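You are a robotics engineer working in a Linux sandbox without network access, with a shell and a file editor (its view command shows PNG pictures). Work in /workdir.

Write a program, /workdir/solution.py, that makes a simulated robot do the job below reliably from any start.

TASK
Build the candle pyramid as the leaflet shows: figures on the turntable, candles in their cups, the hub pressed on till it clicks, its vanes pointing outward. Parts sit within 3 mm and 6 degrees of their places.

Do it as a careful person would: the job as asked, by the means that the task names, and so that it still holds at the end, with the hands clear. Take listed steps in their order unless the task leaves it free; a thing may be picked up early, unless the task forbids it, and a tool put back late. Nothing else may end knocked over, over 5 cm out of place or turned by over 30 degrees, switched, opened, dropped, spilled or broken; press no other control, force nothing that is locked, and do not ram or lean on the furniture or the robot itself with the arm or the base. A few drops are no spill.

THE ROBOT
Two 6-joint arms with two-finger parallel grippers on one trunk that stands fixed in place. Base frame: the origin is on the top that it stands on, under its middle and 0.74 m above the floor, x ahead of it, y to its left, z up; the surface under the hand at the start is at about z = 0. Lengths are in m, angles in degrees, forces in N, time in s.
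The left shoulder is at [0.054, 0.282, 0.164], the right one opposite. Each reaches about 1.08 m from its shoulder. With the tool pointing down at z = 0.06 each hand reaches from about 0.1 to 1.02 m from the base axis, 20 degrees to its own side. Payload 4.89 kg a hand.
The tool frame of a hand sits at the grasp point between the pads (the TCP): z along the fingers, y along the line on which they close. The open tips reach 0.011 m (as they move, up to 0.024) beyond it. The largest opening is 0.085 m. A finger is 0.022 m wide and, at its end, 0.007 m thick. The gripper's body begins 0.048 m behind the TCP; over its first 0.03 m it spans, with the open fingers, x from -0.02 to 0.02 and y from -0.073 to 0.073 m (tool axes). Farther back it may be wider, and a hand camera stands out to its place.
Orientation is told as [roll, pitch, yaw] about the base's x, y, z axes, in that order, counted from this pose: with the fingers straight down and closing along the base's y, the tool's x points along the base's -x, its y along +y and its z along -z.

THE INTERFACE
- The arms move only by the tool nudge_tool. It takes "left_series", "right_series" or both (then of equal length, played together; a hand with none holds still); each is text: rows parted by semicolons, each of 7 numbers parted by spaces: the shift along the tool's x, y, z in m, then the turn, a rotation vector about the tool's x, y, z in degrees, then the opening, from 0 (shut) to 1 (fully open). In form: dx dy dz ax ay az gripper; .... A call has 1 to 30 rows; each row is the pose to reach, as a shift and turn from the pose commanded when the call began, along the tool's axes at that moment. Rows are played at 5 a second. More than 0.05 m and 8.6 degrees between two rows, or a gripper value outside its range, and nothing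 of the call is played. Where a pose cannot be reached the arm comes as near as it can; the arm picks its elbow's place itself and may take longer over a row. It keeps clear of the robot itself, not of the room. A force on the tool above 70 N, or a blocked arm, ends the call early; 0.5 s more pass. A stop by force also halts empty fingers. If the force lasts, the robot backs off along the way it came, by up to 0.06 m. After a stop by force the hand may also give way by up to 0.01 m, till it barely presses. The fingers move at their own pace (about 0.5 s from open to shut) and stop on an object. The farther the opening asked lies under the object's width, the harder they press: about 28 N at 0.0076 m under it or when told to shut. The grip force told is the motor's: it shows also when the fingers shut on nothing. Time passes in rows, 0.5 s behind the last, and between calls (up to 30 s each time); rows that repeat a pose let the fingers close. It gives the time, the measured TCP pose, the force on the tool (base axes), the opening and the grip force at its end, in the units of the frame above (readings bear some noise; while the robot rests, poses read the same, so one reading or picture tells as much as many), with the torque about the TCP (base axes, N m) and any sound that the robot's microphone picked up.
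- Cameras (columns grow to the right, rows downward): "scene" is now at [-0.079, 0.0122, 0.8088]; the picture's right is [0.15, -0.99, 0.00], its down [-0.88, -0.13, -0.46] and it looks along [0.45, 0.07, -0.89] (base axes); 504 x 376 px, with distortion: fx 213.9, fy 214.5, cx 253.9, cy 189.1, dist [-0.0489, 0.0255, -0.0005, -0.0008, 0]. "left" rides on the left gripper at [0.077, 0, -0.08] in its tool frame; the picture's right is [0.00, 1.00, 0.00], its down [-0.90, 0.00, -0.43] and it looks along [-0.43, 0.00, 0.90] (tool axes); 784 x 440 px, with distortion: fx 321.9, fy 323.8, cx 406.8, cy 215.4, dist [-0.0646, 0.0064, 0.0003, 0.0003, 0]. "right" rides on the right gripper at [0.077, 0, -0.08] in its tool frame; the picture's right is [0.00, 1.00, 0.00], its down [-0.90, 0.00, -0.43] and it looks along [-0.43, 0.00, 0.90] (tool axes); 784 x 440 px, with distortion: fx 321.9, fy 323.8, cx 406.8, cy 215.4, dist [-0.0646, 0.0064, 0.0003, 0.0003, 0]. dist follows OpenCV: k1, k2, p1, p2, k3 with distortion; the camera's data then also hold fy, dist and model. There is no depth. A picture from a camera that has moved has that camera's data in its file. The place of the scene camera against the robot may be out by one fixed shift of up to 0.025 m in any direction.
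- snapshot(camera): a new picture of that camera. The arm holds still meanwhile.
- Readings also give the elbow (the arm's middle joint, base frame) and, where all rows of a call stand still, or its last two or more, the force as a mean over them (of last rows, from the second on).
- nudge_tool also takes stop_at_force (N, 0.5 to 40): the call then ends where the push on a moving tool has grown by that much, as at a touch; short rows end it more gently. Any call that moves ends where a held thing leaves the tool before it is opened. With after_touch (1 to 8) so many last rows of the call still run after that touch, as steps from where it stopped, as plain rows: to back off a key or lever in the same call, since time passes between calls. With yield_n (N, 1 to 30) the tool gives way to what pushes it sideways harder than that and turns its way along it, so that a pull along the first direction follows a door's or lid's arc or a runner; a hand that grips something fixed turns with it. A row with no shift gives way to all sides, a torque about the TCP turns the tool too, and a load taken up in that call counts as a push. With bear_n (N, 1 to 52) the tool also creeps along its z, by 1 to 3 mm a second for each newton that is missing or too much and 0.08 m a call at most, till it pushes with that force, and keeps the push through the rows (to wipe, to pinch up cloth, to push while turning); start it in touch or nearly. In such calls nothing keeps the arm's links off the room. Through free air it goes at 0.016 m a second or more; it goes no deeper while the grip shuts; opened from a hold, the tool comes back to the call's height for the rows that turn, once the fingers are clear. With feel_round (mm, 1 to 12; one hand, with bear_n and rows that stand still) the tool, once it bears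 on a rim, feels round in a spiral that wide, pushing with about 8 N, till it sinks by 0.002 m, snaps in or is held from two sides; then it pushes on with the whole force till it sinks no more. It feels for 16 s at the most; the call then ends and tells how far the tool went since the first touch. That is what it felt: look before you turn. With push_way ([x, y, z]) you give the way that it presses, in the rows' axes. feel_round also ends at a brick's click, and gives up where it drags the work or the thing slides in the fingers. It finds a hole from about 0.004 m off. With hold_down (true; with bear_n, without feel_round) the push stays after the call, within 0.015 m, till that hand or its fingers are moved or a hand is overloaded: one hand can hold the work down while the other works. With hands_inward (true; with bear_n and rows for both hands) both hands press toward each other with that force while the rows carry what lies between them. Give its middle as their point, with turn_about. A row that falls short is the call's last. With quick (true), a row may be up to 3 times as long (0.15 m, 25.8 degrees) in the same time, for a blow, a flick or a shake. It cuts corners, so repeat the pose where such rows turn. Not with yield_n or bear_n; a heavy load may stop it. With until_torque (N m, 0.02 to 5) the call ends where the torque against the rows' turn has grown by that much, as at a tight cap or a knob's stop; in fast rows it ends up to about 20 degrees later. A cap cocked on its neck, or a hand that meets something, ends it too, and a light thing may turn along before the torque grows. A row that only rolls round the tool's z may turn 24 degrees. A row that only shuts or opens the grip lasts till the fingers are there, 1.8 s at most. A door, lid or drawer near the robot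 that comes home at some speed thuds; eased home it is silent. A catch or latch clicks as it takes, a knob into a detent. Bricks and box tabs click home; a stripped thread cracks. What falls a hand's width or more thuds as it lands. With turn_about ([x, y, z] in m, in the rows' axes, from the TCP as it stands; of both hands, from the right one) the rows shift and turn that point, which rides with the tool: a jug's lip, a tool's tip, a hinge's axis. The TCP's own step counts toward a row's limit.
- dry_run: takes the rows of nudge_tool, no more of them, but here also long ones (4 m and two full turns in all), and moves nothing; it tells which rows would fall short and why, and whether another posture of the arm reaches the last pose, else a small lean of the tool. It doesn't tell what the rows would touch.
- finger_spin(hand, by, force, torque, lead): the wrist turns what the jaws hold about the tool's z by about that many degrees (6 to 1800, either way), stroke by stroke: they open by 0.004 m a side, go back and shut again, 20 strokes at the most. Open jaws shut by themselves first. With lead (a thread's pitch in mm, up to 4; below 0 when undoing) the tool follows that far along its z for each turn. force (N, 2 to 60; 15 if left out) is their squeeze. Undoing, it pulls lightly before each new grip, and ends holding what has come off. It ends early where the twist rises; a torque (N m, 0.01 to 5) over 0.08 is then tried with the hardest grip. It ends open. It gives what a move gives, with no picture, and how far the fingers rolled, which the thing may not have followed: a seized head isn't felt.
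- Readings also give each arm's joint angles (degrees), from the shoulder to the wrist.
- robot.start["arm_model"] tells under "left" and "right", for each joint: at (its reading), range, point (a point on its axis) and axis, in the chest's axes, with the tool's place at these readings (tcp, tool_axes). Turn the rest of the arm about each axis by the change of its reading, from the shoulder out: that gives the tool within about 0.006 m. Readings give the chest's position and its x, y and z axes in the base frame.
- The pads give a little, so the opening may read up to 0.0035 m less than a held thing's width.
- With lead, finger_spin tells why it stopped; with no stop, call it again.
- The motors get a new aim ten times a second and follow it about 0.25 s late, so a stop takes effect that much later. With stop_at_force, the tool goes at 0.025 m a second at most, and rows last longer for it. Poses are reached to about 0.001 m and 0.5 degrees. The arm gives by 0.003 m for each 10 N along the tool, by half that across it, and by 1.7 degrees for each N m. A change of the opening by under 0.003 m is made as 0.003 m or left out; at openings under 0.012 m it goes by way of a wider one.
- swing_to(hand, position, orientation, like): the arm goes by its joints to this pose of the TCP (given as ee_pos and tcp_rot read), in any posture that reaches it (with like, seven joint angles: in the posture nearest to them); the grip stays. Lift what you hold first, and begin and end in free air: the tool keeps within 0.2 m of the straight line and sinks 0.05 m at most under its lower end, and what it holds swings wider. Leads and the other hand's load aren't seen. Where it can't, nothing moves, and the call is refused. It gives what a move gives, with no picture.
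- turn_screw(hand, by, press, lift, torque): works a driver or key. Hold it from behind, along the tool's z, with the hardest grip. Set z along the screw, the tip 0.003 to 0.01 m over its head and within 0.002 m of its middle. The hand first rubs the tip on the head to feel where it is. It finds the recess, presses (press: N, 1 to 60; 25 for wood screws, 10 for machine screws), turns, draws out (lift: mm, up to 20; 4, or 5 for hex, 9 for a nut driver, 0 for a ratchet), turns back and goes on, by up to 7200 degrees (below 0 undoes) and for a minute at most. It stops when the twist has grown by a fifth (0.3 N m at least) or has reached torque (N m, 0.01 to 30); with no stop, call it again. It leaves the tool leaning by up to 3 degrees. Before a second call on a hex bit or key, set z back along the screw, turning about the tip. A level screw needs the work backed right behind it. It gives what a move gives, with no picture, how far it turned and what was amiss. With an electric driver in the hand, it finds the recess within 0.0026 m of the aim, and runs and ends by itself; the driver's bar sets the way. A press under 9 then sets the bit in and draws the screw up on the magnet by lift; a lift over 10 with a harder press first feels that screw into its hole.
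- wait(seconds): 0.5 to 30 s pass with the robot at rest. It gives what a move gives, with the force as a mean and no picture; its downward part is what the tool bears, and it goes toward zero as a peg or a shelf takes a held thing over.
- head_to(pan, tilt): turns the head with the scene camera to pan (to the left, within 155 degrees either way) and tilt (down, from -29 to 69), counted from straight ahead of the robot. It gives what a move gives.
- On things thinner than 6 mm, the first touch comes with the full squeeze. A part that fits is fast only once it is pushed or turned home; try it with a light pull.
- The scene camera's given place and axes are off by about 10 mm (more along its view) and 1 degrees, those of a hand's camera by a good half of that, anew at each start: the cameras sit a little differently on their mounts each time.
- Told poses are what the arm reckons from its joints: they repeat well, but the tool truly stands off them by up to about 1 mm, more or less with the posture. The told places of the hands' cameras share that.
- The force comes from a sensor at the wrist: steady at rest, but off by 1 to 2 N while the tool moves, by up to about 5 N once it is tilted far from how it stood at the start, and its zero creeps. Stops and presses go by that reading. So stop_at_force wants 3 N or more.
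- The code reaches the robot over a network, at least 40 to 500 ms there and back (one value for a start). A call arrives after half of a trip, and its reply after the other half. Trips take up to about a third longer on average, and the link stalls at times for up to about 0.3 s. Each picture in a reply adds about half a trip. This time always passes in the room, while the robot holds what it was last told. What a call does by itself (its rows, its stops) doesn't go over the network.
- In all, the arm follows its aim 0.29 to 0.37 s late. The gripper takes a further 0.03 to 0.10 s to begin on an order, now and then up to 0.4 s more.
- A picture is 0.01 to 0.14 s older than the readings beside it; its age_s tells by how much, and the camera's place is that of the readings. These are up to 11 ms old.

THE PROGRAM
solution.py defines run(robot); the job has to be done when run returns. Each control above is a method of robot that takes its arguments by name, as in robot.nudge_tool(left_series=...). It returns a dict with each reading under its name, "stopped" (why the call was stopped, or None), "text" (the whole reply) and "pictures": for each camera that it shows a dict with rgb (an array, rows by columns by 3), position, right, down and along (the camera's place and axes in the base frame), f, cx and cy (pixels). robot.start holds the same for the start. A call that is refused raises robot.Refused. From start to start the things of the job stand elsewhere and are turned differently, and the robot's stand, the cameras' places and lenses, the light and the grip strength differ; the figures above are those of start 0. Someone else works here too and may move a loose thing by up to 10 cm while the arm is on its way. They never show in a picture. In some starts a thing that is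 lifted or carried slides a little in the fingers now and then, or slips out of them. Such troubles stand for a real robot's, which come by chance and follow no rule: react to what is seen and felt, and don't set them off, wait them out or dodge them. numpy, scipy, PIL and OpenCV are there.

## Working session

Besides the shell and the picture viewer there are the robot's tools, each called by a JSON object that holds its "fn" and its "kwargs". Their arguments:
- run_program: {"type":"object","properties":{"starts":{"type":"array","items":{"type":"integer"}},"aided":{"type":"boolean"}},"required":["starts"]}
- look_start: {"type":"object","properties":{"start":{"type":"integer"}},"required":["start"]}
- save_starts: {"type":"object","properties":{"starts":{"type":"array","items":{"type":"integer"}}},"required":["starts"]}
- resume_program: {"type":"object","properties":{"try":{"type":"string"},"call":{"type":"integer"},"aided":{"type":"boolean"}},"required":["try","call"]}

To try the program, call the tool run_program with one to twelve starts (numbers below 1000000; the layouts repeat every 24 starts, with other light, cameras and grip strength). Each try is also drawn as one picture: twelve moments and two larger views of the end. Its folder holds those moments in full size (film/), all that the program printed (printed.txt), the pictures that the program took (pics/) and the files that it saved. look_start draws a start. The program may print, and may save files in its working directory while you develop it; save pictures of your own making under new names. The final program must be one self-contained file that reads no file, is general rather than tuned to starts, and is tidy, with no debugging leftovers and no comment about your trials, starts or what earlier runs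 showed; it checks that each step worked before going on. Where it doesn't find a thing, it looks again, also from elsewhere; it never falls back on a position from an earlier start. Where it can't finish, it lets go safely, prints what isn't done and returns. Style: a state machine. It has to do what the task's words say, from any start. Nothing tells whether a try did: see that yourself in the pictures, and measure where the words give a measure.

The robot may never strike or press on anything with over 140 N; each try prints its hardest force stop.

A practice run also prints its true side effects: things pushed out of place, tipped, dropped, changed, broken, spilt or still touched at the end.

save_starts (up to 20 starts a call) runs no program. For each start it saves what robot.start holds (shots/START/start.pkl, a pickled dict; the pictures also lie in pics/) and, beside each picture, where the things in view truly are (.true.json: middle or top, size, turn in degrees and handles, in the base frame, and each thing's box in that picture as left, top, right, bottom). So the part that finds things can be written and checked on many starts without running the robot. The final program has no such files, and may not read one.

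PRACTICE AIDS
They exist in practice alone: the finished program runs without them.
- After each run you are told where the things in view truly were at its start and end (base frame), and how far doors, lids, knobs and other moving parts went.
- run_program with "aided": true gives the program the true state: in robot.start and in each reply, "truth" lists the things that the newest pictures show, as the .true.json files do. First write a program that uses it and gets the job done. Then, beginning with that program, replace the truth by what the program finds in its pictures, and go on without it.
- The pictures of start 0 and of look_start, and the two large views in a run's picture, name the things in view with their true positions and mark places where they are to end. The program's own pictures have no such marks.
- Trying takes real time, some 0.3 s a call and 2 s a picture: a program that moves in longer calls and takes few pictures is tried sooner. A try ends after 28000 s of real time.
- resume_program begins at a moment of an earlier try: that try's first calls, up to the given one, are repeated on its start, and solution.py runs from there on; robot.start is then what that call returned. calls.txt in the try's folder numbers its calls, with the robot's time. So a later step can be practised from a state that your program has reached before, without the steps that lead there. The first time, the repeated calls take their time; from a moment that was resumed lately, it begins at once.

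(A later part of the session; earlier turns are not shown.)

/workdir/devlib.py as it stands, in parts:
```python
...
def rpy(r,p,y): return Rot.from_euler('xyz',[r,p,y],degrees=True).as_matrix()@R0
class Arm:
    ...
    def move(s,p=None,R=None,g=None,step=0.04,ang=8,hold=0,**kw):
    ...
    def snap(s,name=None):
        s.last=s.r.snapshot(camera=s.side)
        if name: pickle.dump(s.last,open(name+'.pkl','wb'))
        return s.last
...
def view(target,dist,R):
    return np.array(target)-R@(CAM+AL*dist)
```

View /workdir/v/a.png

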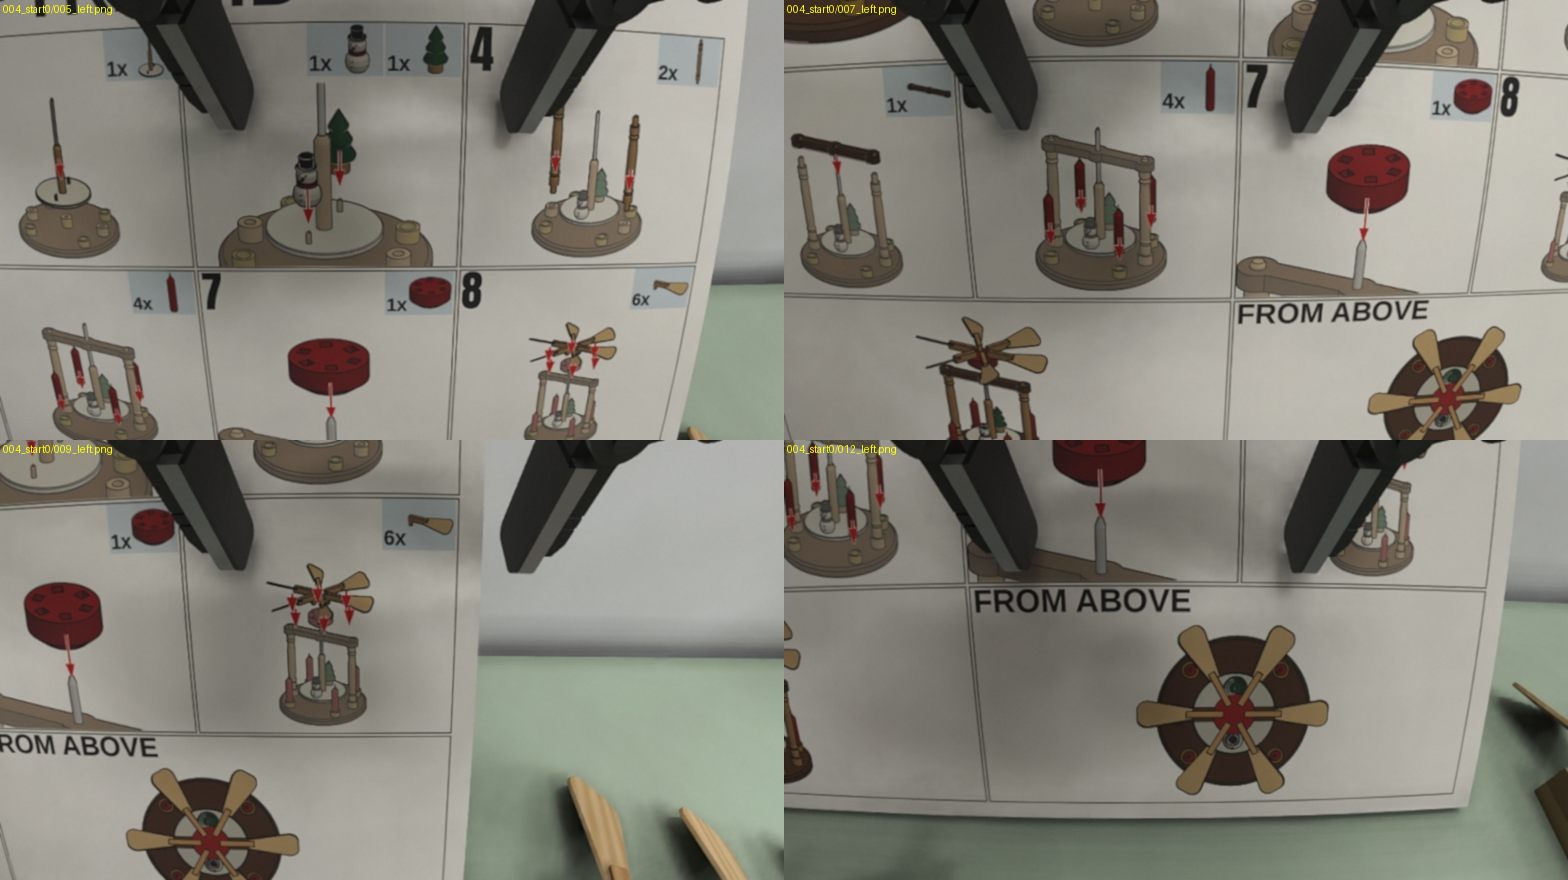

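View /workdir/v/b.png

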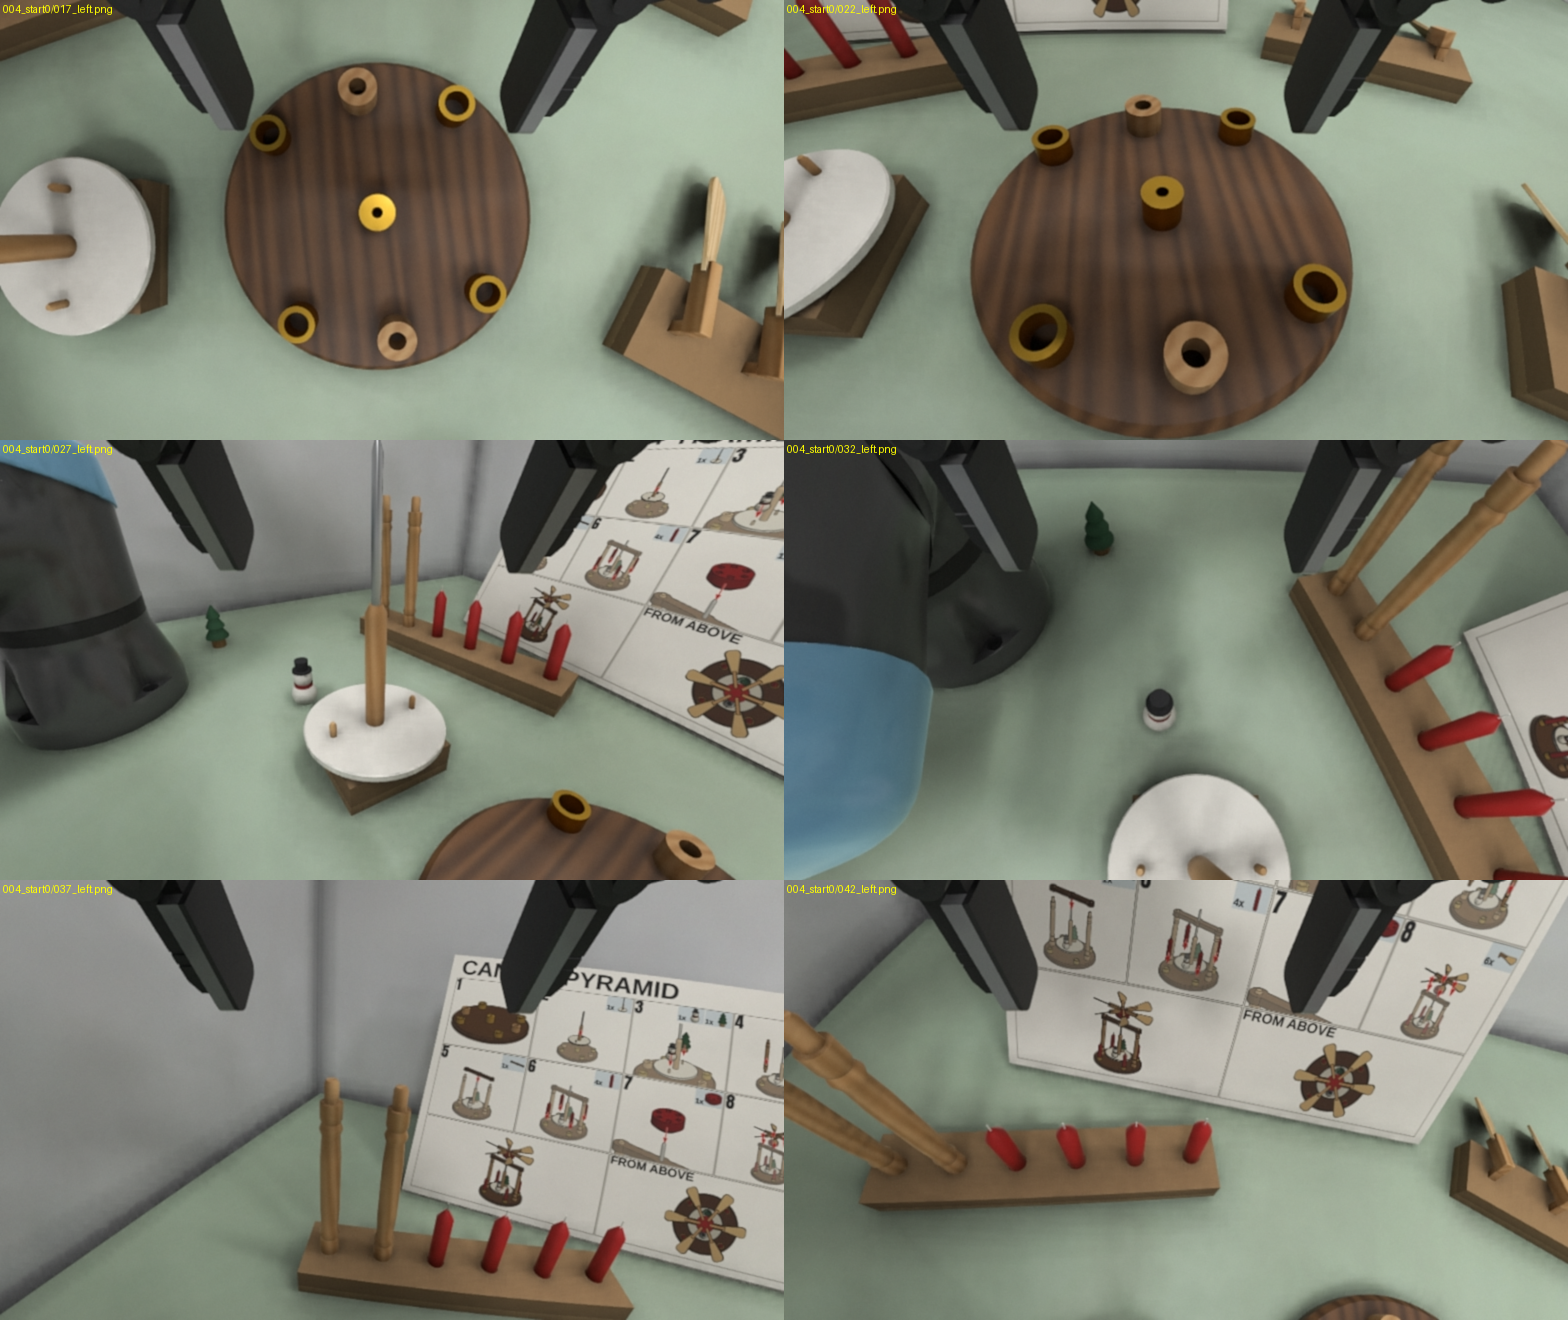

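View /workdir/v/c.png

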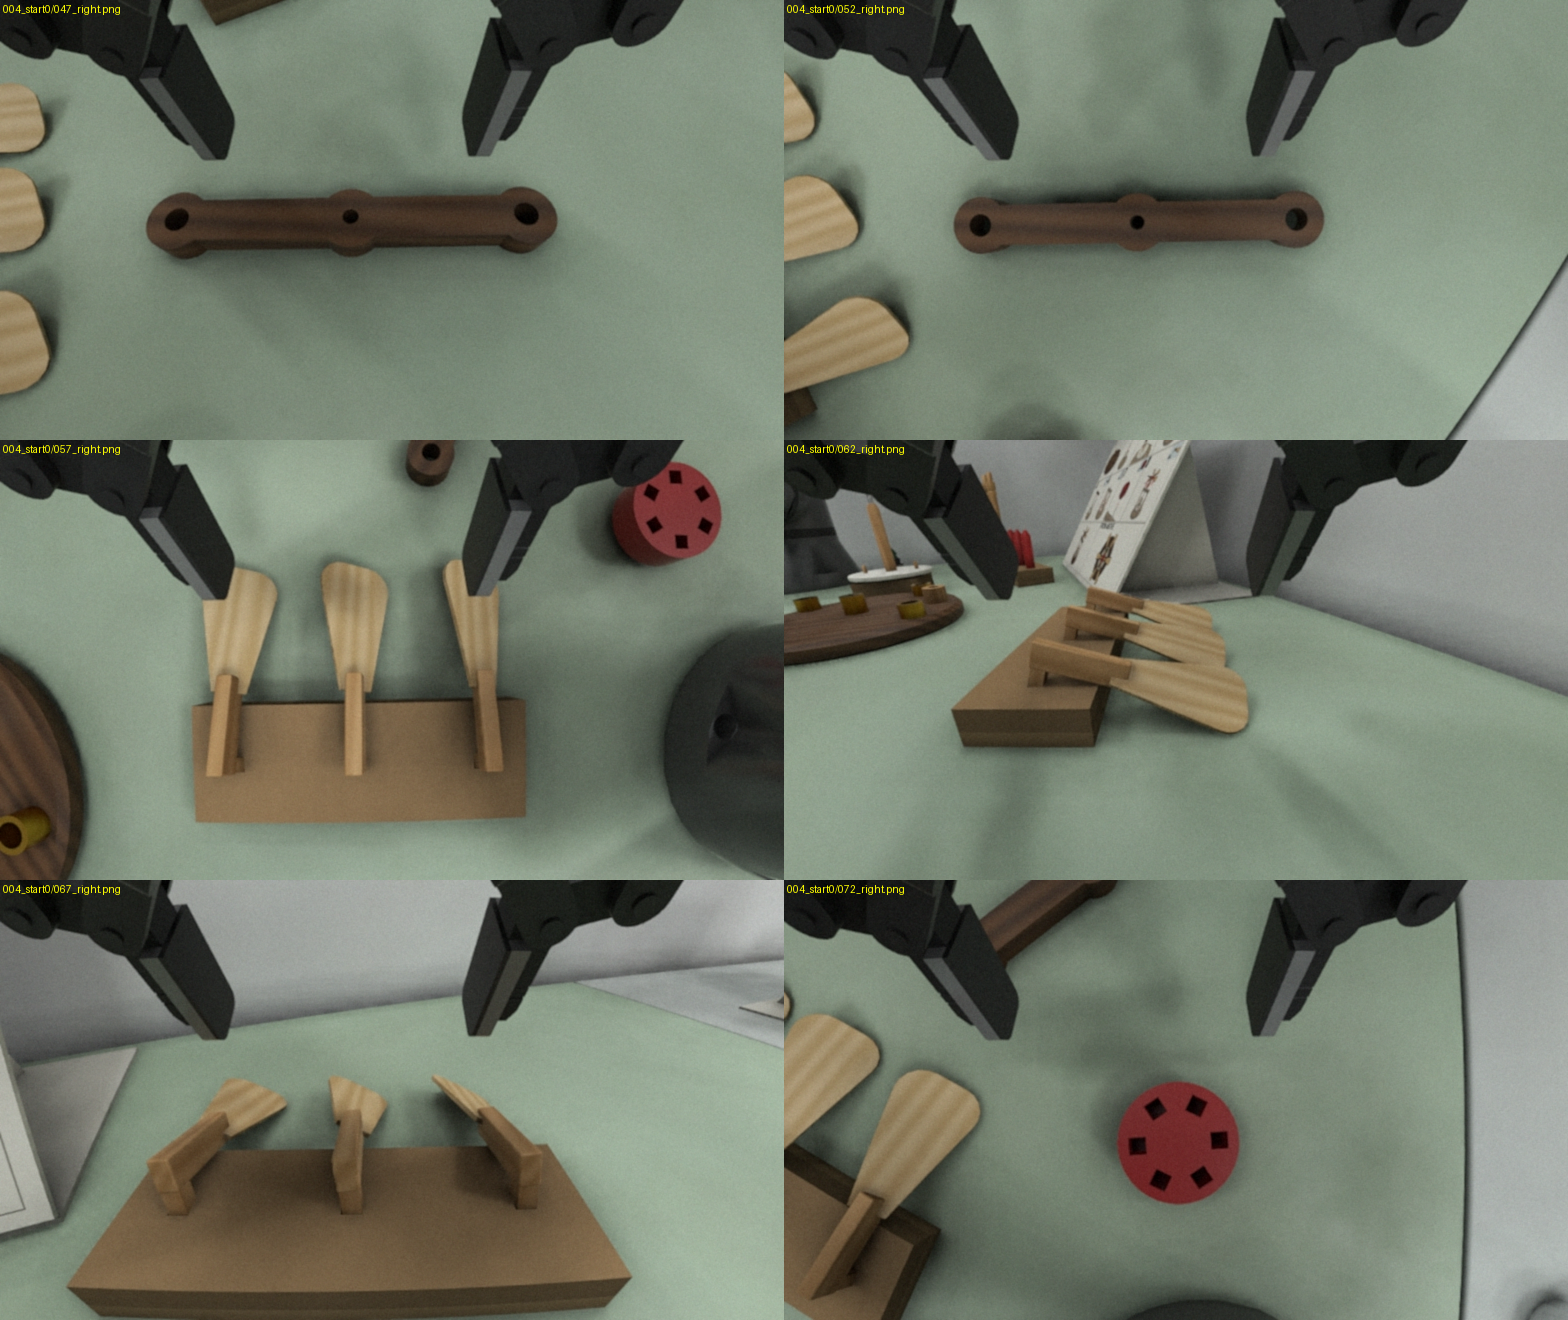

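```bash
cd /workdir && python3 -c "
import pickle
d=pickle.load(open('runs/004_start0/base0.pkl','rb'))
print([k for k in d]); print({a:b for a,b in d['pictures']['left'].items() if a!='rgb'})
import numpy as np
from devlib import *
for s in range(0,24):
    d=pickle.load(open(f'shots/{s}/start.pkl','rb'))
    o=[s]
    for side in ['left','right']:
        p=d['pictures'][side]; R=rpy(*d[side+'_tcp_rot']); 
        o+=[d[side+'_ee_pos'],d[side+'_tcp_rot'],np.round(R.T@(p['position']-d[side+'_ee_pos']),4),np.round(R.T@p['along'],3),p['f'],p['cx'],p['cy'],p['rgb'].shape[:2]]
    print(*o)
"
cat > solution.py <<'EOF'
import sys; sys.path.insert(0,'/workdir')
from devlib import *
def run(robot):
    L=Arm(robot,'left'); R=Arm(robot,'right')
    L.move([0.40,0.30,0.36]); R.move([0.35,-0.40,0.36])
    n=[0]
    def look(A,t,d,Rr,name,z=0.26):
        p=view(t,d,Rr)
        A.move([p[0],p[1],max(z,p[2])],Rr); A.move(p,hold=2); w=robot.wait(seconds=0.5); r=A.snap(); w['pictures']=r['pictures']; w['truth']=r.get('truth'); A.last=w
        pickle.dump(w,open(f'{name}_{A.side}_{n[0]:02d}.pkl','wb')); n[0]+=1
        print(name,np.round(p,4),w[A.side+'_ee_pos'],w[A.side+'_tcp_rot'],w[A.side+'_joint angles'])
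        A.move([p[0],p[1],max(z,p[2])])
    B=[0.281,0.045,0.02]
    for pt,yw,d in [(25,0,0.2),(0,0,0.2),(0,-45,0.25),(20,-90,0.3),(0,-135,0.25),(0,45,0.2),(0,90,0.2),(-15,0,0.2),(0,0,0.32)]:
        look(L,B,d,rpy(0,pt,yw),'base')
    L.move([0.40,0.40,0.36],rpy(0,0,0))
    for pt,yw,d in [(25,0,0.2),(0,0,0.2),(0,45,0.2),(0,90,0.2),(0,135,0.2),(0,-45,0.25),(-15,0,0.2),(0,0,0.32),(-35,90,0.2)]:
        look(R,B,d,rpy(0,pt,yw),'base')
EOF
```

```text
['stopped', 'text', 'taken', 'truth', 'pictures']
{'position': array([0.2788, 0.0443, 0.2197]), 'right': array([-0.0011,  1.    ,  0.0032]), 'down': array([0.9999, 0.0011, 0.0124]), 'along': array([ 0.0124,  0.0032, -0.9999]), 'f': 321.9, 'cx': 406.8, 'cy': 215.4, 'fy': 323.8, 'dist': array([-0.0646,  0.0064,  0.0003,  0.0003,  0.    ]), 'model': 'radial', 'age_s': 0.04}
0 [0.4942, 0.2655, 0.2563] [0.0, 0.0, 0.0] [ 0.0766 -0.0006 -0.0797] [-0.431  0.001  0.902] 321.9 406.8 215.4 (440, 784) [0.5357, -0.1668, 0.3442] [0.0, 0.0, 0.0] [ 0.0776 -0.0008 -0.0802] [-0.431  0.002  0.902] 321.9 406.8 215.4 (440, 784)
1 [0.5399, 0.1518, 0.2754] [-0.1, 0.1, 0.1] [ 0.0775 -0.001  -0.0798] [-0.431  0.001  0.902] 321.9 406.8 215.4 (440, 784) [0.5987, -0.3637, 0.3182] [-0.2, -0.1, 0.1] [ 0.0786 -0.0002 -0.0799] [-0.43   0.001  0.903] 321.9 406.8 215.4 (440, 784)
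2 [0.5472, 0.2836, 0.2865] [0.0, 0.0, 0.0] [ 0.0761 -0.0001 -0.0791] [-0.43  -0.     0.903] 321.9 406.8 215.4 (440, 784) [0.5427, -0.1417, 0.3276] [0.0, 0.0, 0.0] [ 0.0761 -0.0006 -0.0801] [-0.43  -0.     0.903] 321.9 406.8 215.4 (440, 784)
3 [0.5416, 0.1465, 0.331] [-0.1, 0.0, 0.0] [ 0.0767  0.0006 -0.0796] [-0.432  0.     0.902] 321.9 406.8 215.4 (440, 784) [0.5291, -0.4103, 0.3372] [0.1, 0.0, -0.1] [ 0.0765  0.0006 -0.0799] [-0.431  0.     0.902] 321.9 406.8 215.4 (440, 784)
4 [0.5292, 0.186, 0.2742] [0.0, 0.0, 0.0] [ 0.0769  0.0006 -0.0798] [-0.431 -0.     0.902] 321.9 406.8 215.4 (440, 784) [0.5131, -0.2818, 0.2739] [0.0, 0.0, 0.0] [ 0.0763  0.0005 -0.0799] [-0.431  0.     0.902] 321.9 406.8 215.4 (440, 784)
5 [0.5504, 0.1099, 0.2762] [0.0, 0.0, 0.1] [ 0.0764 -0.0006 -0.0795] [-0.431 -0.     0.902] 321.9 406.8 215.4 (440, 784) [0.6214, -0.3857, 0.2906] [-0.1, 0.0, 0.1] [ 0.0765 -0.0015 -0.0801] [-0.431  0.001  0.902] 321.9 406.8 215.4 (440, 784)
6 [0.5528, 0.0953, 0.2709] [0.0, -0.1, -0.1] [ 0.0776 -0.0002 -0.0794] [-0.432  0.001  0.902] 321.9 406.8 215.4 (440, 784) [0.4872, -0.2787, 0.2861] [0.0, 0.0, 0.0] [ 0.0782  0.     -0.08  ] [-0.433  0.     0.902] 321.9 406.8 215.4 (440, 784)
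7 [0.3189, 0.2223, 0.2329] [0.0, 0.0, 0.0] [ 0.0773 -0.0006 -0.0798] [-0.43   0.     0.903] 321.9 406.8 215.4 (440, 784) [0.6537, -0.283, 0.2721] [0.1, 0.0, 0.0] [ 0.0778 -0.0004 -0.0799] [-0.429 -0.     0.903] 321.9 406.8 215.4 (440, 784)
8 [0.5059, 0.2424, 0.3193] [0.1, 0.0, -0.1] [ 0.0763 -0.0001 -0.0799] [-0.429 -0.001  0.903] 321.9 406.8 215.4 (440, 784) [0.5429, -0.1443, 0.2634] [0.0, -0.1, 0.0] [ 0.0805 -0.0008 -0.0782] [-0.43  -0.001  0.903] 321.9 406.8 215.4 (440, 784)
9 [0.5328, 0.1757, 0.3576] [0.0, 0.0, 0.0] [ 0.0764 -0.0008 -0.0799] [-0.43  -0.001  0.903] 321.9 406.8 215.4 (440, 784) [0.4866, -0.3556, 0.2545] [0.0, 0.0, 0.0] [ 0.0774 -0.0012 -0.0798] [-0.431 -0.002  0.902] 321.9 406.8 215.4 (440, 784)
10 [0.5355, 0.1677, 0.3581] [0.0, -0.1, 0.0] [ 0.0774 -0.0007 -0.0796] [-0.43   0.     0.903] 321.9 406.8 215.4 (440, 784) [0.4801, -0.2912, 0.2688] [0.0, -0.1, 0.0] [ 0.0771 -0.0003 -0.0777] [-0.43   0.     0.903] 321.9 406.8 215.4 (440, 784)
11 [0.5621, 0.4011, 0.2981] [0.0, 0.0, 0.0] [ 0.0765  0.0005 -0.0795] [-0.431  0.001  0.902] 321.9 406.8 215.4 (440, 784) [0.5515, -0.1042, 0.3171] [0.0, 0.0, -0.1] [ 0.0756  0.0005 -0.0802] [-0.431  0.001  0.902] 321.9 406.8 215.4 (440, 784)
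12 [0.5303, 0.1837, 0.36] [0.0, 0.0, 0.0] [ 0.076  -0.0002 -0.0799] [-0.429 -0.     0.903] 321.9 406.8 215.4 (440, 784) [0.4815, -0.2876, 0.3502] [0.0, 0.0, 0.0] [ 0.0758 -0.0011 -0.0802] [-0.429 -0.001  0.903] 321.9 406.8 215.4 (440, 784)
13 [0.5485, 0.3234, 0.2692] [0.0, 0.0, 0.0] [ 0.0763 -0.0004 -0.0798] [-0.43   0.001  0.903] 321.9 406.8 215.4 (440, 784) [0.6208, -0.2048, 0.2825] [0.0, 0.0, 0.0] [ 0.0769 -0.0006 -0.0799] [-0.43   0.001  0.903] 321.9 406.8 215.4 (440, 784)
14 [0.4981, 0.2585, 0.3001] [0.0, 0.0, 0.0] [ 0.0766 -0.0009 -0.0798] [-0.431 -0.001  0.902] 321.9 406.8 215.4 (440, 784) [0.5355, -0.1672, 0.347] [0.0, 0.0, 0.0] [ 0.0772 -0.0011 -0.0799] [-0.43  -0.001  0.903] 321.9 406.8 215.4 (440, 784)
15 [0.5468, 0.1262, 0.3512] [0.0, 0.0, 0.0] [ 0.0774  0.0006 -0.0797] [-0.431 -0.001  0.902] 321.9 406.8 215.4 (440, 784) [0.5116, -0.3118, 0.2639] [0.0, 0.0, 0.0] [ 0.077   0.001  -0.0799] [-0.431 -0.001  0.902] 321.9 406.8 215.4 (440, 784)
16 [0.6395, 0.4481, 0.3123] [0.0, -0.1, 0.1] [ 0.0773  0.0005 -0.0799] [-0.429  0.001  0.903] 321.9 406.8 215.4 (440, 784) [0.5445, -0.1359, 0.3057] [0.0, 0.0, 0.0] [ 0.0767  0.0011 -0.08  ] [-0.43   0.001  0.903] 321.9 406.8 215.4 (440, 784)
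17 [0.5312, 0.1831, 0.2604] [0.0, -0.1, 0.1] [ 0.0762 -0.0001 -0.0797] [-0.43  -0.002  0.903] 321.9 406.8 215.4 (440, 784) [0.4884, -0.2768, 0.3455] [0.1, 0.0, 0.0] [ 0.0762 -0.0009 -0.0801] [-0.43  -0.001  0.903] 321.9 406.8 215.4 (440, 784)
18 [0.544, 0.1366, 0.3491] [0.0, 0.0, 0.0] [ 0.0767 -0.0004 -0.0796] [-0.429 -0.     0.903] 321.9 406.8 215.4 (440, 784) [0.6273, -0.3525, 0.2912] [0.0, -0.1, -0.1] [ 0.0777 -0.0008 -0.0801] [-0.429 -0.001  0.903] 321.9 406.8 215.4 (440, 784)
19 [0.5156, 0.2201, 0.2927] [0.1, 0.0, 0.2] [ 0.0776 -0.0001 -0.0797] [-0.43   0.001  0.903] 321.9 406.8 215.4 (440, 784) [0.4858, -0.2808, 0.2944] [0.0, 0.0, 0.0] [ 0.0774  0.001  -0.0801] [-0.429  0.001  0.903] 321.9 406.8 215.4 (440, 784)
20 [0.6424, 0.08, 0.2651] [0.0, 0.0, 0.0] [ 0.0767 -0.0004 -0.0799] [-0.432 -0.001  0.902] 321.9 406.8 215.4 (440, 784) [0.5625, -0.4399, 0.3135] [0.0, 0.0, 0.0] [ 0.077  -0.0009 -0.0798] [-0.432 -0.     0.902] 321.9 406.8 215.4 (440, 784)
21 [0.6427, 0.321, 0.3265] [0.0, 0.0, -0.1] [ 0.0774 -0.0005 -0.08  ] [-0.429  0.001  0.903] 321.9 406.8 215.4 (440, 784) [0.6434, -0.2861, 0.2815] [0.0, 0.0, 0.0] [ 0.0782  0.     -0.0799] [-0.43   0.002  0.903] 321.9 406.8 215.4 (440, 784)
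22 [0.5009, 0.2517, 0.2822] [0.0, 0.1, 0.0] [ 0.0766  0.0002 -0.0798] [-0.43   0.     0.903] 321.9 406.8 215.4 (440, 784) [0.5104, -0.2334, 0.2915] [0.0, 0.0, 0.0] [ 0.0761  0.     -0.08  ] [-0.43   0.     0.903] 321.9 406.8 215.4 (440, 784)
23 [0.4812, 0.3568, 0.305] [0.0, 0.0, 0.0] [ 0.0767  0.0008 -0.08  ] [-0.429  0.     0.903] 321.9 406.8 215.4 (440, 784) [0.5596, -0.0413, 0.2786] [0.1, 0.0, 0.1] [ 0.0764  0.0007 -0.0803] [-0.43   0.     0.903] 321.9 406.8 215.4 (440, 784)
```

{"fn": "run_program", "kwargs": {"starts": [0]}}

```text
start 0: the program ran to its end; ended at 127 s after 93 calls; force stops 0; side effects: none; picture: runs/005_start0/film.png
truly, at the start (base frame, m): pyramid base middle [0.281, 0.045, 0.017], turned 9.0 degrees; turntable middle [0.26, 0.225, 0.108], turned -90.0 degrees; snowman middle [0.237, 0.323, 0.023], turned -175.0 degrees; turned post middle [0.391, 0.431, 0.093], turned -74.0 degrees; turned post middle [0.403, 0.387, 0.093], turned -74.0 degrees; small candle middle [0.415, 0.343, 0.044], turned -74.0 degrees; small candle middle [0.428, 0.298, 0.044], turned -74.0 degrees; small candle middle [0.44, 0.254, 0.044], turned -74.0 degrees; small candle middle [0.452, 0.21, 0.044], turned -74.0 degrees; crossbar middle [0.353, -0.367, 0.006], turned -53.0 degrees; fan vane middle [0.256, -0.165, 0.018], turned -28.0 degrees; fan vane middle [0.228, -0.22, 0.018], turned -28.0 degrees; fan vane middle [0.199, -0.275, 0.018], turned -28.0 degrees; fan vane middle [0.542, -0.095, 0.018], turned -22.0 degrees; fan vane middle [0.519, -0.153, 0.018], turned -22.0 degrees; fan vane middle [0.496, -0.21, 0.018], turned -21.0 degrees
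truly, at the end (base frame, m): pyramid base middle [0.281, 0.045, 0.017], turned 9.0 degrees; turntable middle [0.26, 0.225, 0.108], turned -90.0 degrees; turned fir middle [0.176, 0.497, 0.028], turned 179.0 degrees; snowman middle [0.237, 0.323, 0.023], turned -175.0 degrees; turned post middle [0.391, 0.431, 0.093], turned -74.0 degrees; turned post middle [0.403, 0.387, 0.093], turned -74.0 degrees; small candle middle [0.415, 0.343, 0.044], turned -74.0 degrees; small candle middle [0.428, 0.298, 0.044], turned -74.0 degrees; small candle middle [0.44, 0.254, 0.044], turned -74.0 degrees; small candle middle [0.452, 0.21, 0.044], turned -74.0 degrees; crossbar middle [0.353, -0.367, 0.006], turned -53.0 degrees; fan vane middle [0.256, -0.165, 0.018], turned -28.0 degrees; fan vane middle [0.228, -0.22, 0.018], turned -28.0 degrees; fan vane middle [0.199, -0.275, 0.018], turned -28.0 degrees; fan vane middle [0.542, -0.095, 0.018], turned -22.0 degrees; fan vane middle [0.519, -0.153, 0.018], turned -22.0 degrees
base [0.3151 0.045  0.1149] [0.3149, 0.0451, 0.115] [0.1, 25.0, 0.0] [31.4, 10.4, 0.0, 112.1, 100.8, 77.4, 29.0]
base [0.2718 0.045  0.1205] [0.2716, 0.0453, 0.1211] [-0.1, 0.1, 0.0] [42.3, -1.6, 0.0, 126.8, 125.2, 89.9, 42.3]
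base [0.2592 0.0668 0.1656] [0.2597, 0.0672, 0.1657] [0.1, -0.1, -44.9] [41.3, -9.2, 0.0, 125.9, 116.8, 90.1, -3.6]
base [0.281  0.029  0.2171] [0.281, 0.029, 0.2171] [-0.1, 20.1, -89.9] [50.1, 4.7, 0.0, 102.5, 91.4, 102.6, -38.0]
base [0.3028 0.0668 0.1656] [0.3028, 0.0666, 0.1656] [-0.1, 0.1, -134.8] [37.4, -5.5, 0.0, 122.7, 117.1, 90.2, -97.5]
base [0.2745 0.0385 0.1205] [0.2893, 0.0537, 0.1206] [-0.2, -0.1, 144.7] [40.0, -1.2, 0.0, 126.4, 125.1, 90.1, -175.3]
base [0.281  0.0358 0.1205] [0.2914, 0.0603, 0.1203] [-0.1, 0.0, -170.5] [39.0, -1.8, 0.0, 127.1, 125.2, 90.0, -131.5]
base [0.2461 0.045  0.1147] [0.3059, 0.0341, 0.1158] [-3.9, -8.0, 142.2] [42.3, 6.9, 0.0, 116.7, 115.2, 93.3, -175.6]
base [0.22   0.045  0.2287] [0.312, 0.0213, 0.2321] [-3.7, 6.8, 141.1] [43.4, -5.5, 0.0, 114.3, 115.4, 94.2, -175.5]
base [0.3151 0.045  0.1149] [0.3145, 0.0448, 0.1149] [0.0, 24.9, 0.0] [39.3, 18.9, 0.0, 101.5, 100.6, 74.5, 36.6]
base [0.2718 0.045  0.1205] [0.2712, 0.0444, 0.1213] [0.2, 0.0, 0.0] [50.3, 9.2, 0.0, 115.1, 124.4, 89.9, 50.2]
base [0.2745 0.0385 0.1205] [0.2742, 0.0389, 0.1209] [0.3, 0.0, 44.8] [49.5, 8.7, 0.0, 115.7, 124.3, 89.7, 4.7]
base [0.281  0.0358 0.1205] [0.2805, 0.0359, 0.1205] [0.1, -0.2, 89.8] [48.8, 8.7, 0.0, 115.7, 124.5, 89.8, -41.1]
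base [0.2875 0.0385 0.1205] [0.2872, 0.0384, 0.1208] [-0.1, 0.0, 134.9] [48.5, 9.4, 0.0, 114.9, 124.3, 90.0, -86.5]
base [0.2592 0.0668 0.1656] [0.2713, 0.0537, 0.1657] [0.2, 0.0, -133.6] [51.1, 7.0, 0.0, 110.0, 117.0, 90.2, -175.4]
base [0.2461 0.045  0.1147] [0.2964, 0.081, 0.1197] [0.6, -0.2, -133.6] [51.0, 15.0, 0.0, 107.8, 122.5, 90.5, -175.5]
base [0.22   0.045  0.2287] [0.2939, 0.0788, 0.237] [0.5, 14.8, -133.1] [51.5, 1.7, 0.0, 109.7, 126.2, 91.6, -175.5]
base [ 0.281  -0.0202  0.097 ] [0.3653, 0.1587, 0.1682] [1.3, 14.6, -133.5] [51.3, 19.4, 0.0, 99.2, 133.1, 92.5, -175.4]
```

```bash
cd /workdir && python3 -c "
import pickle,glob
import numpy as np
from devlib import *
np.set_printoptions(suppress=True,precision=4,linewidth=200)
st=pickle.load(open('shots/0/start.pkl','rb'))
def fk(side,q):
    m=st['arm_model'][side]
    R=np.array(m['tool_axes']).T; p=np.array(m['tcp'])
    for i in reversed(range(7)):
        a=np.array(m['axis'][i]); 
        if not a.any(): continue
        Q=Rot.from_rotvec(a/np.linalg.norm(a)*np.radians(q[i]-m['at'][i])).as_matrix(); o=np.array(m['point'][i])
        p=o+Q@(p-o); R=Q@R
    return p+[0,0,0.164],R
for f in sorted(glob.glob('runs/005_start0/base_*.pkl')):
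    d=pickle.load(open(f,'rb')); side=list(d['pictures'])[0]
    p=d['pictures'][side]; R=rpy(*d[side+'_tcp_rot']); 
    pf,Rf=fk(side,d[side+'_joint angles'])
    print(side,d[side+'_tcp_rot'],R.T@(p['position']-d[side+'_ee_pos']),R.T@p['along'],R.T@p['right'],pf-d[side+'_ee_pos'],d[side+'_contact_force'])
print(d['text'])
"

```

```text
left [0.1, 25.0, 0.0] [ 0.0769 -0.0006 -0.0798] [-0.4311  0.0011  0.9023] [ 0.002   1.     -0.0003] [ 0.0002  0.0004 -0.    ] [1.7, 0.8, -0.1]
left [-0.1, 0.1, 0.0] [ 0.077  -0.0005 -0.0799] [-0.4313  0.0016  0.9022] [ 0.0016  1.     -0.0011] [ 0.      0.0004 -0.0002] [0.2, 0.5, 0.0]
left [0.1, -0.1, -44.9] [ 0.0765 -0.0006 -0.0797] [-0.4303  0.002   0.9027] [ 0.0014  1.     -0.0016] [-0.0004 -0.     -0.0001] [0.0, -0.1, 0.0]
left [-0.1, 20.1, -89.9] [ 0.0764 -0.0001 -0.0801] [-0.4296  0.0008  0.9031] [ 0.0015  1.     -0.0001] [-0.0002  0.0005  0.0001] [0.2, 0.1, -0.3]
left [-0.1, 0.1, -134.8] [ 0.0765  0.0008 -0.0799] [-0.4282  0.      0.9038] [0.0006 1.     0.0003] [0.0001 0.0002 0.0001] [0.3, 0.0, 0.0]
left [-0.2, -0.1, 144.7] [ 0.0771  0.0005 -0.0796] [-0.4305  0.0005  0.9026] [0.0022 1.     0.0005] [-0.0003 -0.0002  0.0002] [-0.3, -0.2, 1.0]
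left [-0.1, 0.0, -170.5] [ 0.0767  0.0007 -0.0798] [-0.4303 -0.0005  0.9027] [0.0008 1.     0.0009] [-0.      0.     -0.0002] [0.1, -0.2, -0.5]
left [-3.9, -8.0, 142.2] [ 0.0772  0.0006 -0.08  ] [-0.4312 -0.0011  0.9023] [0.001  1.     0.0017] [-0.0003  0.0002 -0.0004] [0.4, 0.2, 0.1]
left [-3.7, 6.8, 141.1] [ 0.0773  0.0006 -0.0798] [-0.43   -0.0012  0.9028] [0.0011 1.     0.0019] [ 0.0005 -0.      0.0004] [-0.7, 0.0, 0.0]
right [0.0, 24.9, 0.0] [ 0.0774 -0.0011 -0.0798] [-0.4316  0.0015  0.902 ] [ 0.0011  1.     -0.0012] [-0.0005 -0.0002 -0.0005] [-1.0, -0.1, 2.1]
right [0.2, 0.0, 0.0] [ 0.0776 -0.0008 -0.08  ] [-0.4305  0.0015  0.9026] [ 0.0017  1.     -0.0009] [-0.0002  0.0002 -0.0006] [-0.3, -0.1, 0.1]
right [0.3, 0.0, 44.8] [ 0.078  -0.0003 -0.08  ] [-0.4309  0.0005  0.9023] [0.0012 1.     0.    ] [-0.0006 -0.0005 -0.0005] [-0.3, 0.4, 0.4]
right [0.1, -0.2, 89.8] [ 0.0779  0.0005 -0.08  ] [-0.4306  0.0003  0.9025] [0.0022 1.     0.0006] [-0.0005  0.0002  0.0002] [0.0, 0.2, 0.2]
right [-0.1, 0.0, 134.9] [ 0.0773  0.0011 -0.0801] [-0.4303 -0.0001  0.9027] [0.0015 1.0001 0.001 ] [-0.0008 -0.0003 -0.0005] [-0.4, -0.2, 0.0]
right [0.2, 0.0, -133.6] [ 0.0761  0.0002 -0.0802] [-0.4283 -0.      0.9036] [0.0019 1.0001 0.0009] [-0.0002 -0.0002  0.0001] [-0.2, 0.3, -0.1]
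right [0.6, -0.2, -133.6] [ 0.076   0.     -0.0801] [-0.4295 -0.      0.9031] [0.0021 1.     0.001 ] [-0.0001  0.0002 -0.0002] [-0.4, 0.0, 0.0]
right [0.5, 14.8, -133.1] [ 0.076   0.0004 -0.0801] [-0.4283 -0.0009  0.9037] [0.0005 1.     0.0012] [ 0.0003 -0.0001  0.0003] [0.2, 0.1, -0.6]
right [1.3, 14.6, -133.5] [ 0.0758  0.     -0.0802] [-0.4283 -0.0001  0.9037] [0.002  1.     0.0011] [ 0.0003 -0.     -0.0001] [-0.1, 0.2, -1.5]
t: 125.5
left_ee_pos: [0.0336, -0.0944, 0.3042]
left_tcp_rot: [-3.7, 6.8, 140.6]
left_contact_force: [-0.2, -0.1, -0.1]
left_mean force: [-0.04, -0.11, -0.02]
left_moment: [0.02, -0.02, 0.0]
left_grip_width: 0.0853
left_gripper_force: 0.0
left_joint angles: [81.4, 0.7, 0.0, 96.6, 99.8, 97.3, -137.9]
left_elbow: [0.0542, 0.414, 0.5891]
right_ee_pos: [0.3653, 0.1587, 0.1682]
right_tcp_rot: [1.3, 14.6, -133.5]
right_contact_force: [-0.1, 0.2, -1.5]
right_mean force: [-0.21, 0.14, -1.34]
right_moment: [0.01, -0.04, -0.01]
right_grip_width: 0.0853
right_gripper_force: 0.1
right_joint angles: [51.3, 19.4, 0.0, 99.2, 133.1, 92.5, -175.4]
right_elbow: [0.143, -0.3061, 0.565]
chest position: [0.0, 0.0, 0.164]
chest axes: [[1.0, 0.0, 0.0], [0.0, 1.0, 0.0], [0.0, 0.0, 1.0]]
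head pan, tilt: [8.5, 62.7]
```

```bash
cd /workdir && cat > vis0.py <<'EOF'
import numpy as np, cv2, pickle, glob, json
from scipy.spatial.transform import Rotation as Rot
from scipy.optimize import least_squares
np.set_printoptions(suppress=True,precision=4,linewidth=200)
class Shot:
    def __init__(s,pic,side):
        s.side=side; s.rgb=pic['rgb']; s.img=cv2.GaussianBlur(pic['rgb'].astype(np.float32),(0,0),0.7)
        A=np.array([pic['right'],pic['down'],pic['along']]).T
        u,_,v=np.linalg.svd(A); s.R0=u@v; s.p0=np.array(pic['position'])
        s.K=np.array([[pic['f'],0,pic['cx']],[0,pic['fy'],pic['cy']],[0,0,1]]); s.dist=np.array(pic['dist'],float)
        s.mount(np.zeros(6))
    def mount(s,m):
        s.R=s.R0@Rot.from_rotvec(m[3:6]).as_matrix(); s.p=s.p0+s.R0@m[:3]
    def project(s,P):
        c=(np.asarray(P)-s.p)@s.R
        x=c[...,0]/c[...,2]; y=c[...,1]/c[...,2]; r=x*x+y*y; k1,k2,p1,p2,k3=s.dist
        f=1+r*(k1+r*(k2+r*k3))
        return np.stack([s.K[0,0]*(x*f+2*p1*x*y+p2*(r+2*x*x))+s.K[0,2], s.K[1,1]*(y*f+p1*(r+2*y*y)+2*p2*x*y)+s.K[1,2]],-1)
    def ray(s,uv):
        n=cv2.undistortPointsIter(np.asarray(uv,float).reshape(-1,1,2),s.K,s.dist,None,None,(3,30,1e-9)).reshape(-1,2)
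        d=np.c_[n,np.ones(len(n))]@s.R.T
        return d/np.linalg.norm(d,axis=1)[:,None]
    def plane(s,uv,z):
        d=s.ray(uv); return s.p+d*((z-s.p[2])/d[:,2])[:,None]
    def sample(s,uv):
        uv=np.asarray(uv,np.float32)
        return cv2.remap(s.img,uv[...,0],uv[...,1],cv2.INTER_CUBIC,borderMode=cv2.BORDER_REPLICATE)
    def ortho(s,o,ax,ay,w,h,res):
        X,Y=np.meshgrid(np.arange(-w,w,res),np.arange(-h,h,res))
        uv=s.project(np.array(o)+X[...,None]*np.array(ax)+Y[...,None]*np.array(ay)).astype(np.float32)
        return cv2.remap(s.rgb,uv[...,0],uv[...,1],cv2.INTER_CUBIC)
def load(f):
    if f.endswith('.png'):
        pic=json.load(open(f[:-4]+'.json')); pic['rgb']=cv2.imread(f)[...,::-1].copy(); return Shot(pic,f[:-4].split('_')[-1])
    d=pickle.load(open(f,'rb')); side=list(d['pictures'])[0]; s=Shot(d['pictures'][side],side); s.d=d; return s
def find_edges(shot,P,T,reach,pol=0):
    uv=shot.project(P); t=shot.project(P+1e-4*T)-uv; t/=np.linalg.norm(t,axis=1)[:,None]+1e-12
    n=np.c_[t[:,1],-t[:,0]]
    ss=np.arange(-reach-1,reach+1.01,0.5)
    prof=shot.sample(uv[:,None]+ss[None,:,None]*n[:,None])
    g=prof[:,2:]-prof[:,:-2]; ss=ss[1:-1]
    mag=np.linalg.norm(g,axis=2)
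    k=np.argmax(mag[:,1:-1],1)+1; i=np.arange(len(k))
    a,b,c=mag[i,k-1],mag[i,k],mag[i,k+1]
    off=ss[k]+0.5*np.clip(0.5*(a-c)/(a-2*b+c-1e-9),-1,1)
    ok=(b>=a)&(b>=c)&(b>6)&(uv[:,0]>2)&(uv[:,0]<781)&(uv[:,1]>2)&(uv[:,1]<437)
    return uv+off[:,None]*n,n,ok*np.minimum(b/25,1)
def circle(c,r,n=32):
    a=np.arange(n)*2*np.pi/n
    return np.array(c)+r*np.c_[np.cos(a),np.sin(a),0*a], np.c_[-np.sin(a),np.cos(a),0*a]
def cat(l): return np.concatenate([a for a,b in l]),np.concatenate([b for a,b in l])
def draw(shot,P,scale=2,col=(0,255,255),im=None):
    if im is None: im=cv2.resize(shot.rgb,None,fx=scale,fy=scale,interpolation=cv2.INTER_CUBIC)
    for u,v in (shot.project(P)+0.5)*scale-0.5:
        if abs(u)<1e4 and abs(v)<1e4: cv2.circle(im,(int(round(u)),int(round(v))),0,col,-1)
    return im
def save(im,f='/workdir/v/m.png'): cv2.imwrite(f,np.ascontiguousarray(im[...,::-1]))
EOF
cat > cal0.py <<'EOF'
from vis0 import *
shots=[load(f) for f in sorted(glob.glob('runs/005_start0/base_*.pkl'))]
g0=np.array([0.034,0.0107,0.003, 0.082,0.026,0.0109,0.0074,np.pi/4, 0.076,0.026,0.012,0.0051])
def base(b,g):
    x,y,a=b; l=[circle([x,y,g[0]],g[1]),circle([x,y,g[0]],g[2],16)]
    for t in [g[7],-g[7],np.pi+g[7],np.pi-g[7]]:
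        c=[x+g[3]*np.cos(a+t),y+g[3]*np.sin(a+t),g[4]]; l+=[circle(c,g[5]),circle(c,g[6])]
    for t in [0,np.pi]:
        c=[x+g[8]*np.cos(a+t),y+g[8]*np.sin(a+t),g[9]]; l+=[circle(c,g[10]),circle(c,g[11])]
    return cat(l)
b0=np.array([0.281,0.045,np.radians(9)])
# coarse: shift search in image
def coarse(s,P,T):
    uv=s.project(P); t=s.project(P+1e-4*T)-uv; t/=np.linalg.norm(t,axis=1)[:,None]; n=np.c_[t[:,1],-t[:,0]]
    im=cv2.GaussianBlur(s.img[...,0],(0,0),1.2); gx=cv2.Sobel(im,-1,1,0); gy=cv2.Sobel(im,-1,0,1)
    best=(0,)
    for dx in range(-30,31):
        for dy in range(-30,31):
            q=np.clip(np.round(uv+[dx,dy]).astype(int),0,[783,439])
            sc=np.minimum(np.abs(gx[q[:,1],q[:,0]]*n[:,0]+gy[q[:,1],q[:,0]]*n[:,1]),100).mean()
            if sc>best[0]: best=(sc,dx,dy)
    print(best); return uv+best[1:],n,np.ones(len(n))*(best[0]>45)
x=np.r_[np.zeros(12),b0,g0]
obs=[coarse(s,*base(b0,g0)) for s in shots]
def res(x):
    P,T=base(x[12:15],x[15:27]); r=[]
    for s,(e,n,w) in zip(shots,obs):
        s.mount(x[:6] if s.side=='left' else x[6:12]); r.append(((s.project(P)-e)*n).sum(1)*w)
    return np.concatenate(r)
x[:12]=least_squares(lambda m:res(np.r_[m,x[12:]]),x[:12],loss='cauchy',f_scale=2,x_scale=1e-3).x; res(x)
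for reach in [3,3,2,2,1.5,1.5]:
    obs=[find_edges(s,*base(x[12:15],x[15:27]),reach) for s in shots]
    x=least_squares(res,x,loss='cauchy',f_scale=0.4,x_scale=1e-3).x; r=res(x)
    print(np.median(np.abs(r[r!=0])))
print('mounts',x[:3]*1e3,np.degrees(x[3:6]),x[6:9]*1e3,np.degrees(x[9:12])); print(x[12:14],np.degrees(x[14]),x[15:]*1e3)
np.save('cal0.npy',x)
for s,(e,n,w) in zip(shots,obs):
    f=lambda d:((s.project(base(x[12:15]+[d[0],d[1],d[3]],x[15:])[0]+[0,0,d[2]])-e)*n).sum(1)*w
    o=least_squares(f,np.zeros(4),loss='cauchy',f_scale=0.4,x_scale=1e-3); r=o.fun
    print(s.side,o.x*1e3,np.median(np.abs(r[r!=0])),(w>0).mean())
P,T=base(x[12:15],x[15:27])
save(draw(shots[1],P,3)[150:1200,600:1800])
EOF
python3 cal0.py
```

```text
(np.float64(85.05900220147433), -1, 11)
(np.float64(85.9284478884314), 0, 14)
(np.float64(90.08392341221695), 0, 11)
(np.float64(98.84134525362934), 1, 7)
(np.float64(91.69315914660656), 1, 11)
(np.float64(86.88322357735866), 3, 13)
(np.float64(88.75183397464679), 4, 15)
(np.float64(74.76628991045094), 3, 15)
(np.float64(90.61148190572206), 1, 7)
(np.float64(59.49666062456864), 19, -2)
(np.float64(65.98125450471457), 16, 0)
(np.float64(63.56730480553509), 17, 2)
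(np.float64(65.05482092096855), 18, 1)
(np.float64(64.95176161293297), 18, 0)
(np.float64(72.64172616819157), 15, 2)
(np.float64(67.18095505025286), 16, 4)
(np.float64(78.7727437391263), 10, 2)
(np.float64(55.42953243920366), 15, 2)
0.35874218547933967
0.30633004826691246
0.30928531723792413
0.3100218165813939
0.3069170015153655
0.3042396369645294
mounts [-0.4701 -8.1871  9.3134] [-0.5332 -0.0146 -0.5803] [-11.8954  -0.475   -0.039 ] [0.0405 0.4342 0.6912]
[0.2808 0.0442] 9.600140253656194 [ 33.6779  10.1269   2.6719  78.0239  28.7039  10.6101   6.9006 785.2966  72.0341  31.7222  11.0973   4.7896]
left [ 0.2518 -0.142   0.0029 -0.3101] 0.14122990848916184 1.0
left [ 0.1012 -0.0078  0.3103 -0.5702] 0.15368623002652002 1.0
left [ 0.275  -0.0372 -0.1017 -1.3504] 0.1111712280173014 1.0
left [ 0.158  -0.0236  0.0218 -0.1959] 0.12074483666154162 1.0
left [ 0.2419 -0.0244 -0.2485 -0.3255] 0.12141020490836968 0.9953703703703703
left [ 0.1751 -0.0304 -0.2754  0.1335] 0.14418995876558177 0.9953703703703703
left [ 0.1031 -0.1131 -0.0005 -0.406 ] 0.14124881605352216 1.0
left [0.0941 0.0713 0.0023 0.0546] 0.1402528563473393 0.9976851851851852
left [ 0.2399  0.2639 -0.1286 -0.0234] 0.11468416237577175 0.9837962962962963
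right [-0.4287 -0.2939  0.1235 -0.1523] 0.15045921419653135 0.9907407407407407
right [-0.4707 -0.1448  0.1311  1.8325] 0.17653304048021007 1.0
right [-0.3116  0.1138  0.0802  1.5546] 0.1631409572423686 0.9930555555555556
right [-0.3894  0.0963  0.0298  1.3165] 0.1336129720354965 0.9976851851851852
right [-0.5204  0.2006  0.1244  1.7447] 0.1468389762118442 0.9953703703703703
right [-0.6104  0.1279 -0.1943  1.9024] 0.1516358700230765 1.0
right [-0.8524  0.0223 -0.0788  0.5641] 0.16967849968362636 0.9351851851851852
right [-0.0321 -0.1229 -0.4797  0.3656] 0.14780134274728313 1.0
right [-0.2337 -0.1599 -0.3817 -1.6283] 0.19183085663091676 0.7037037037037037
```

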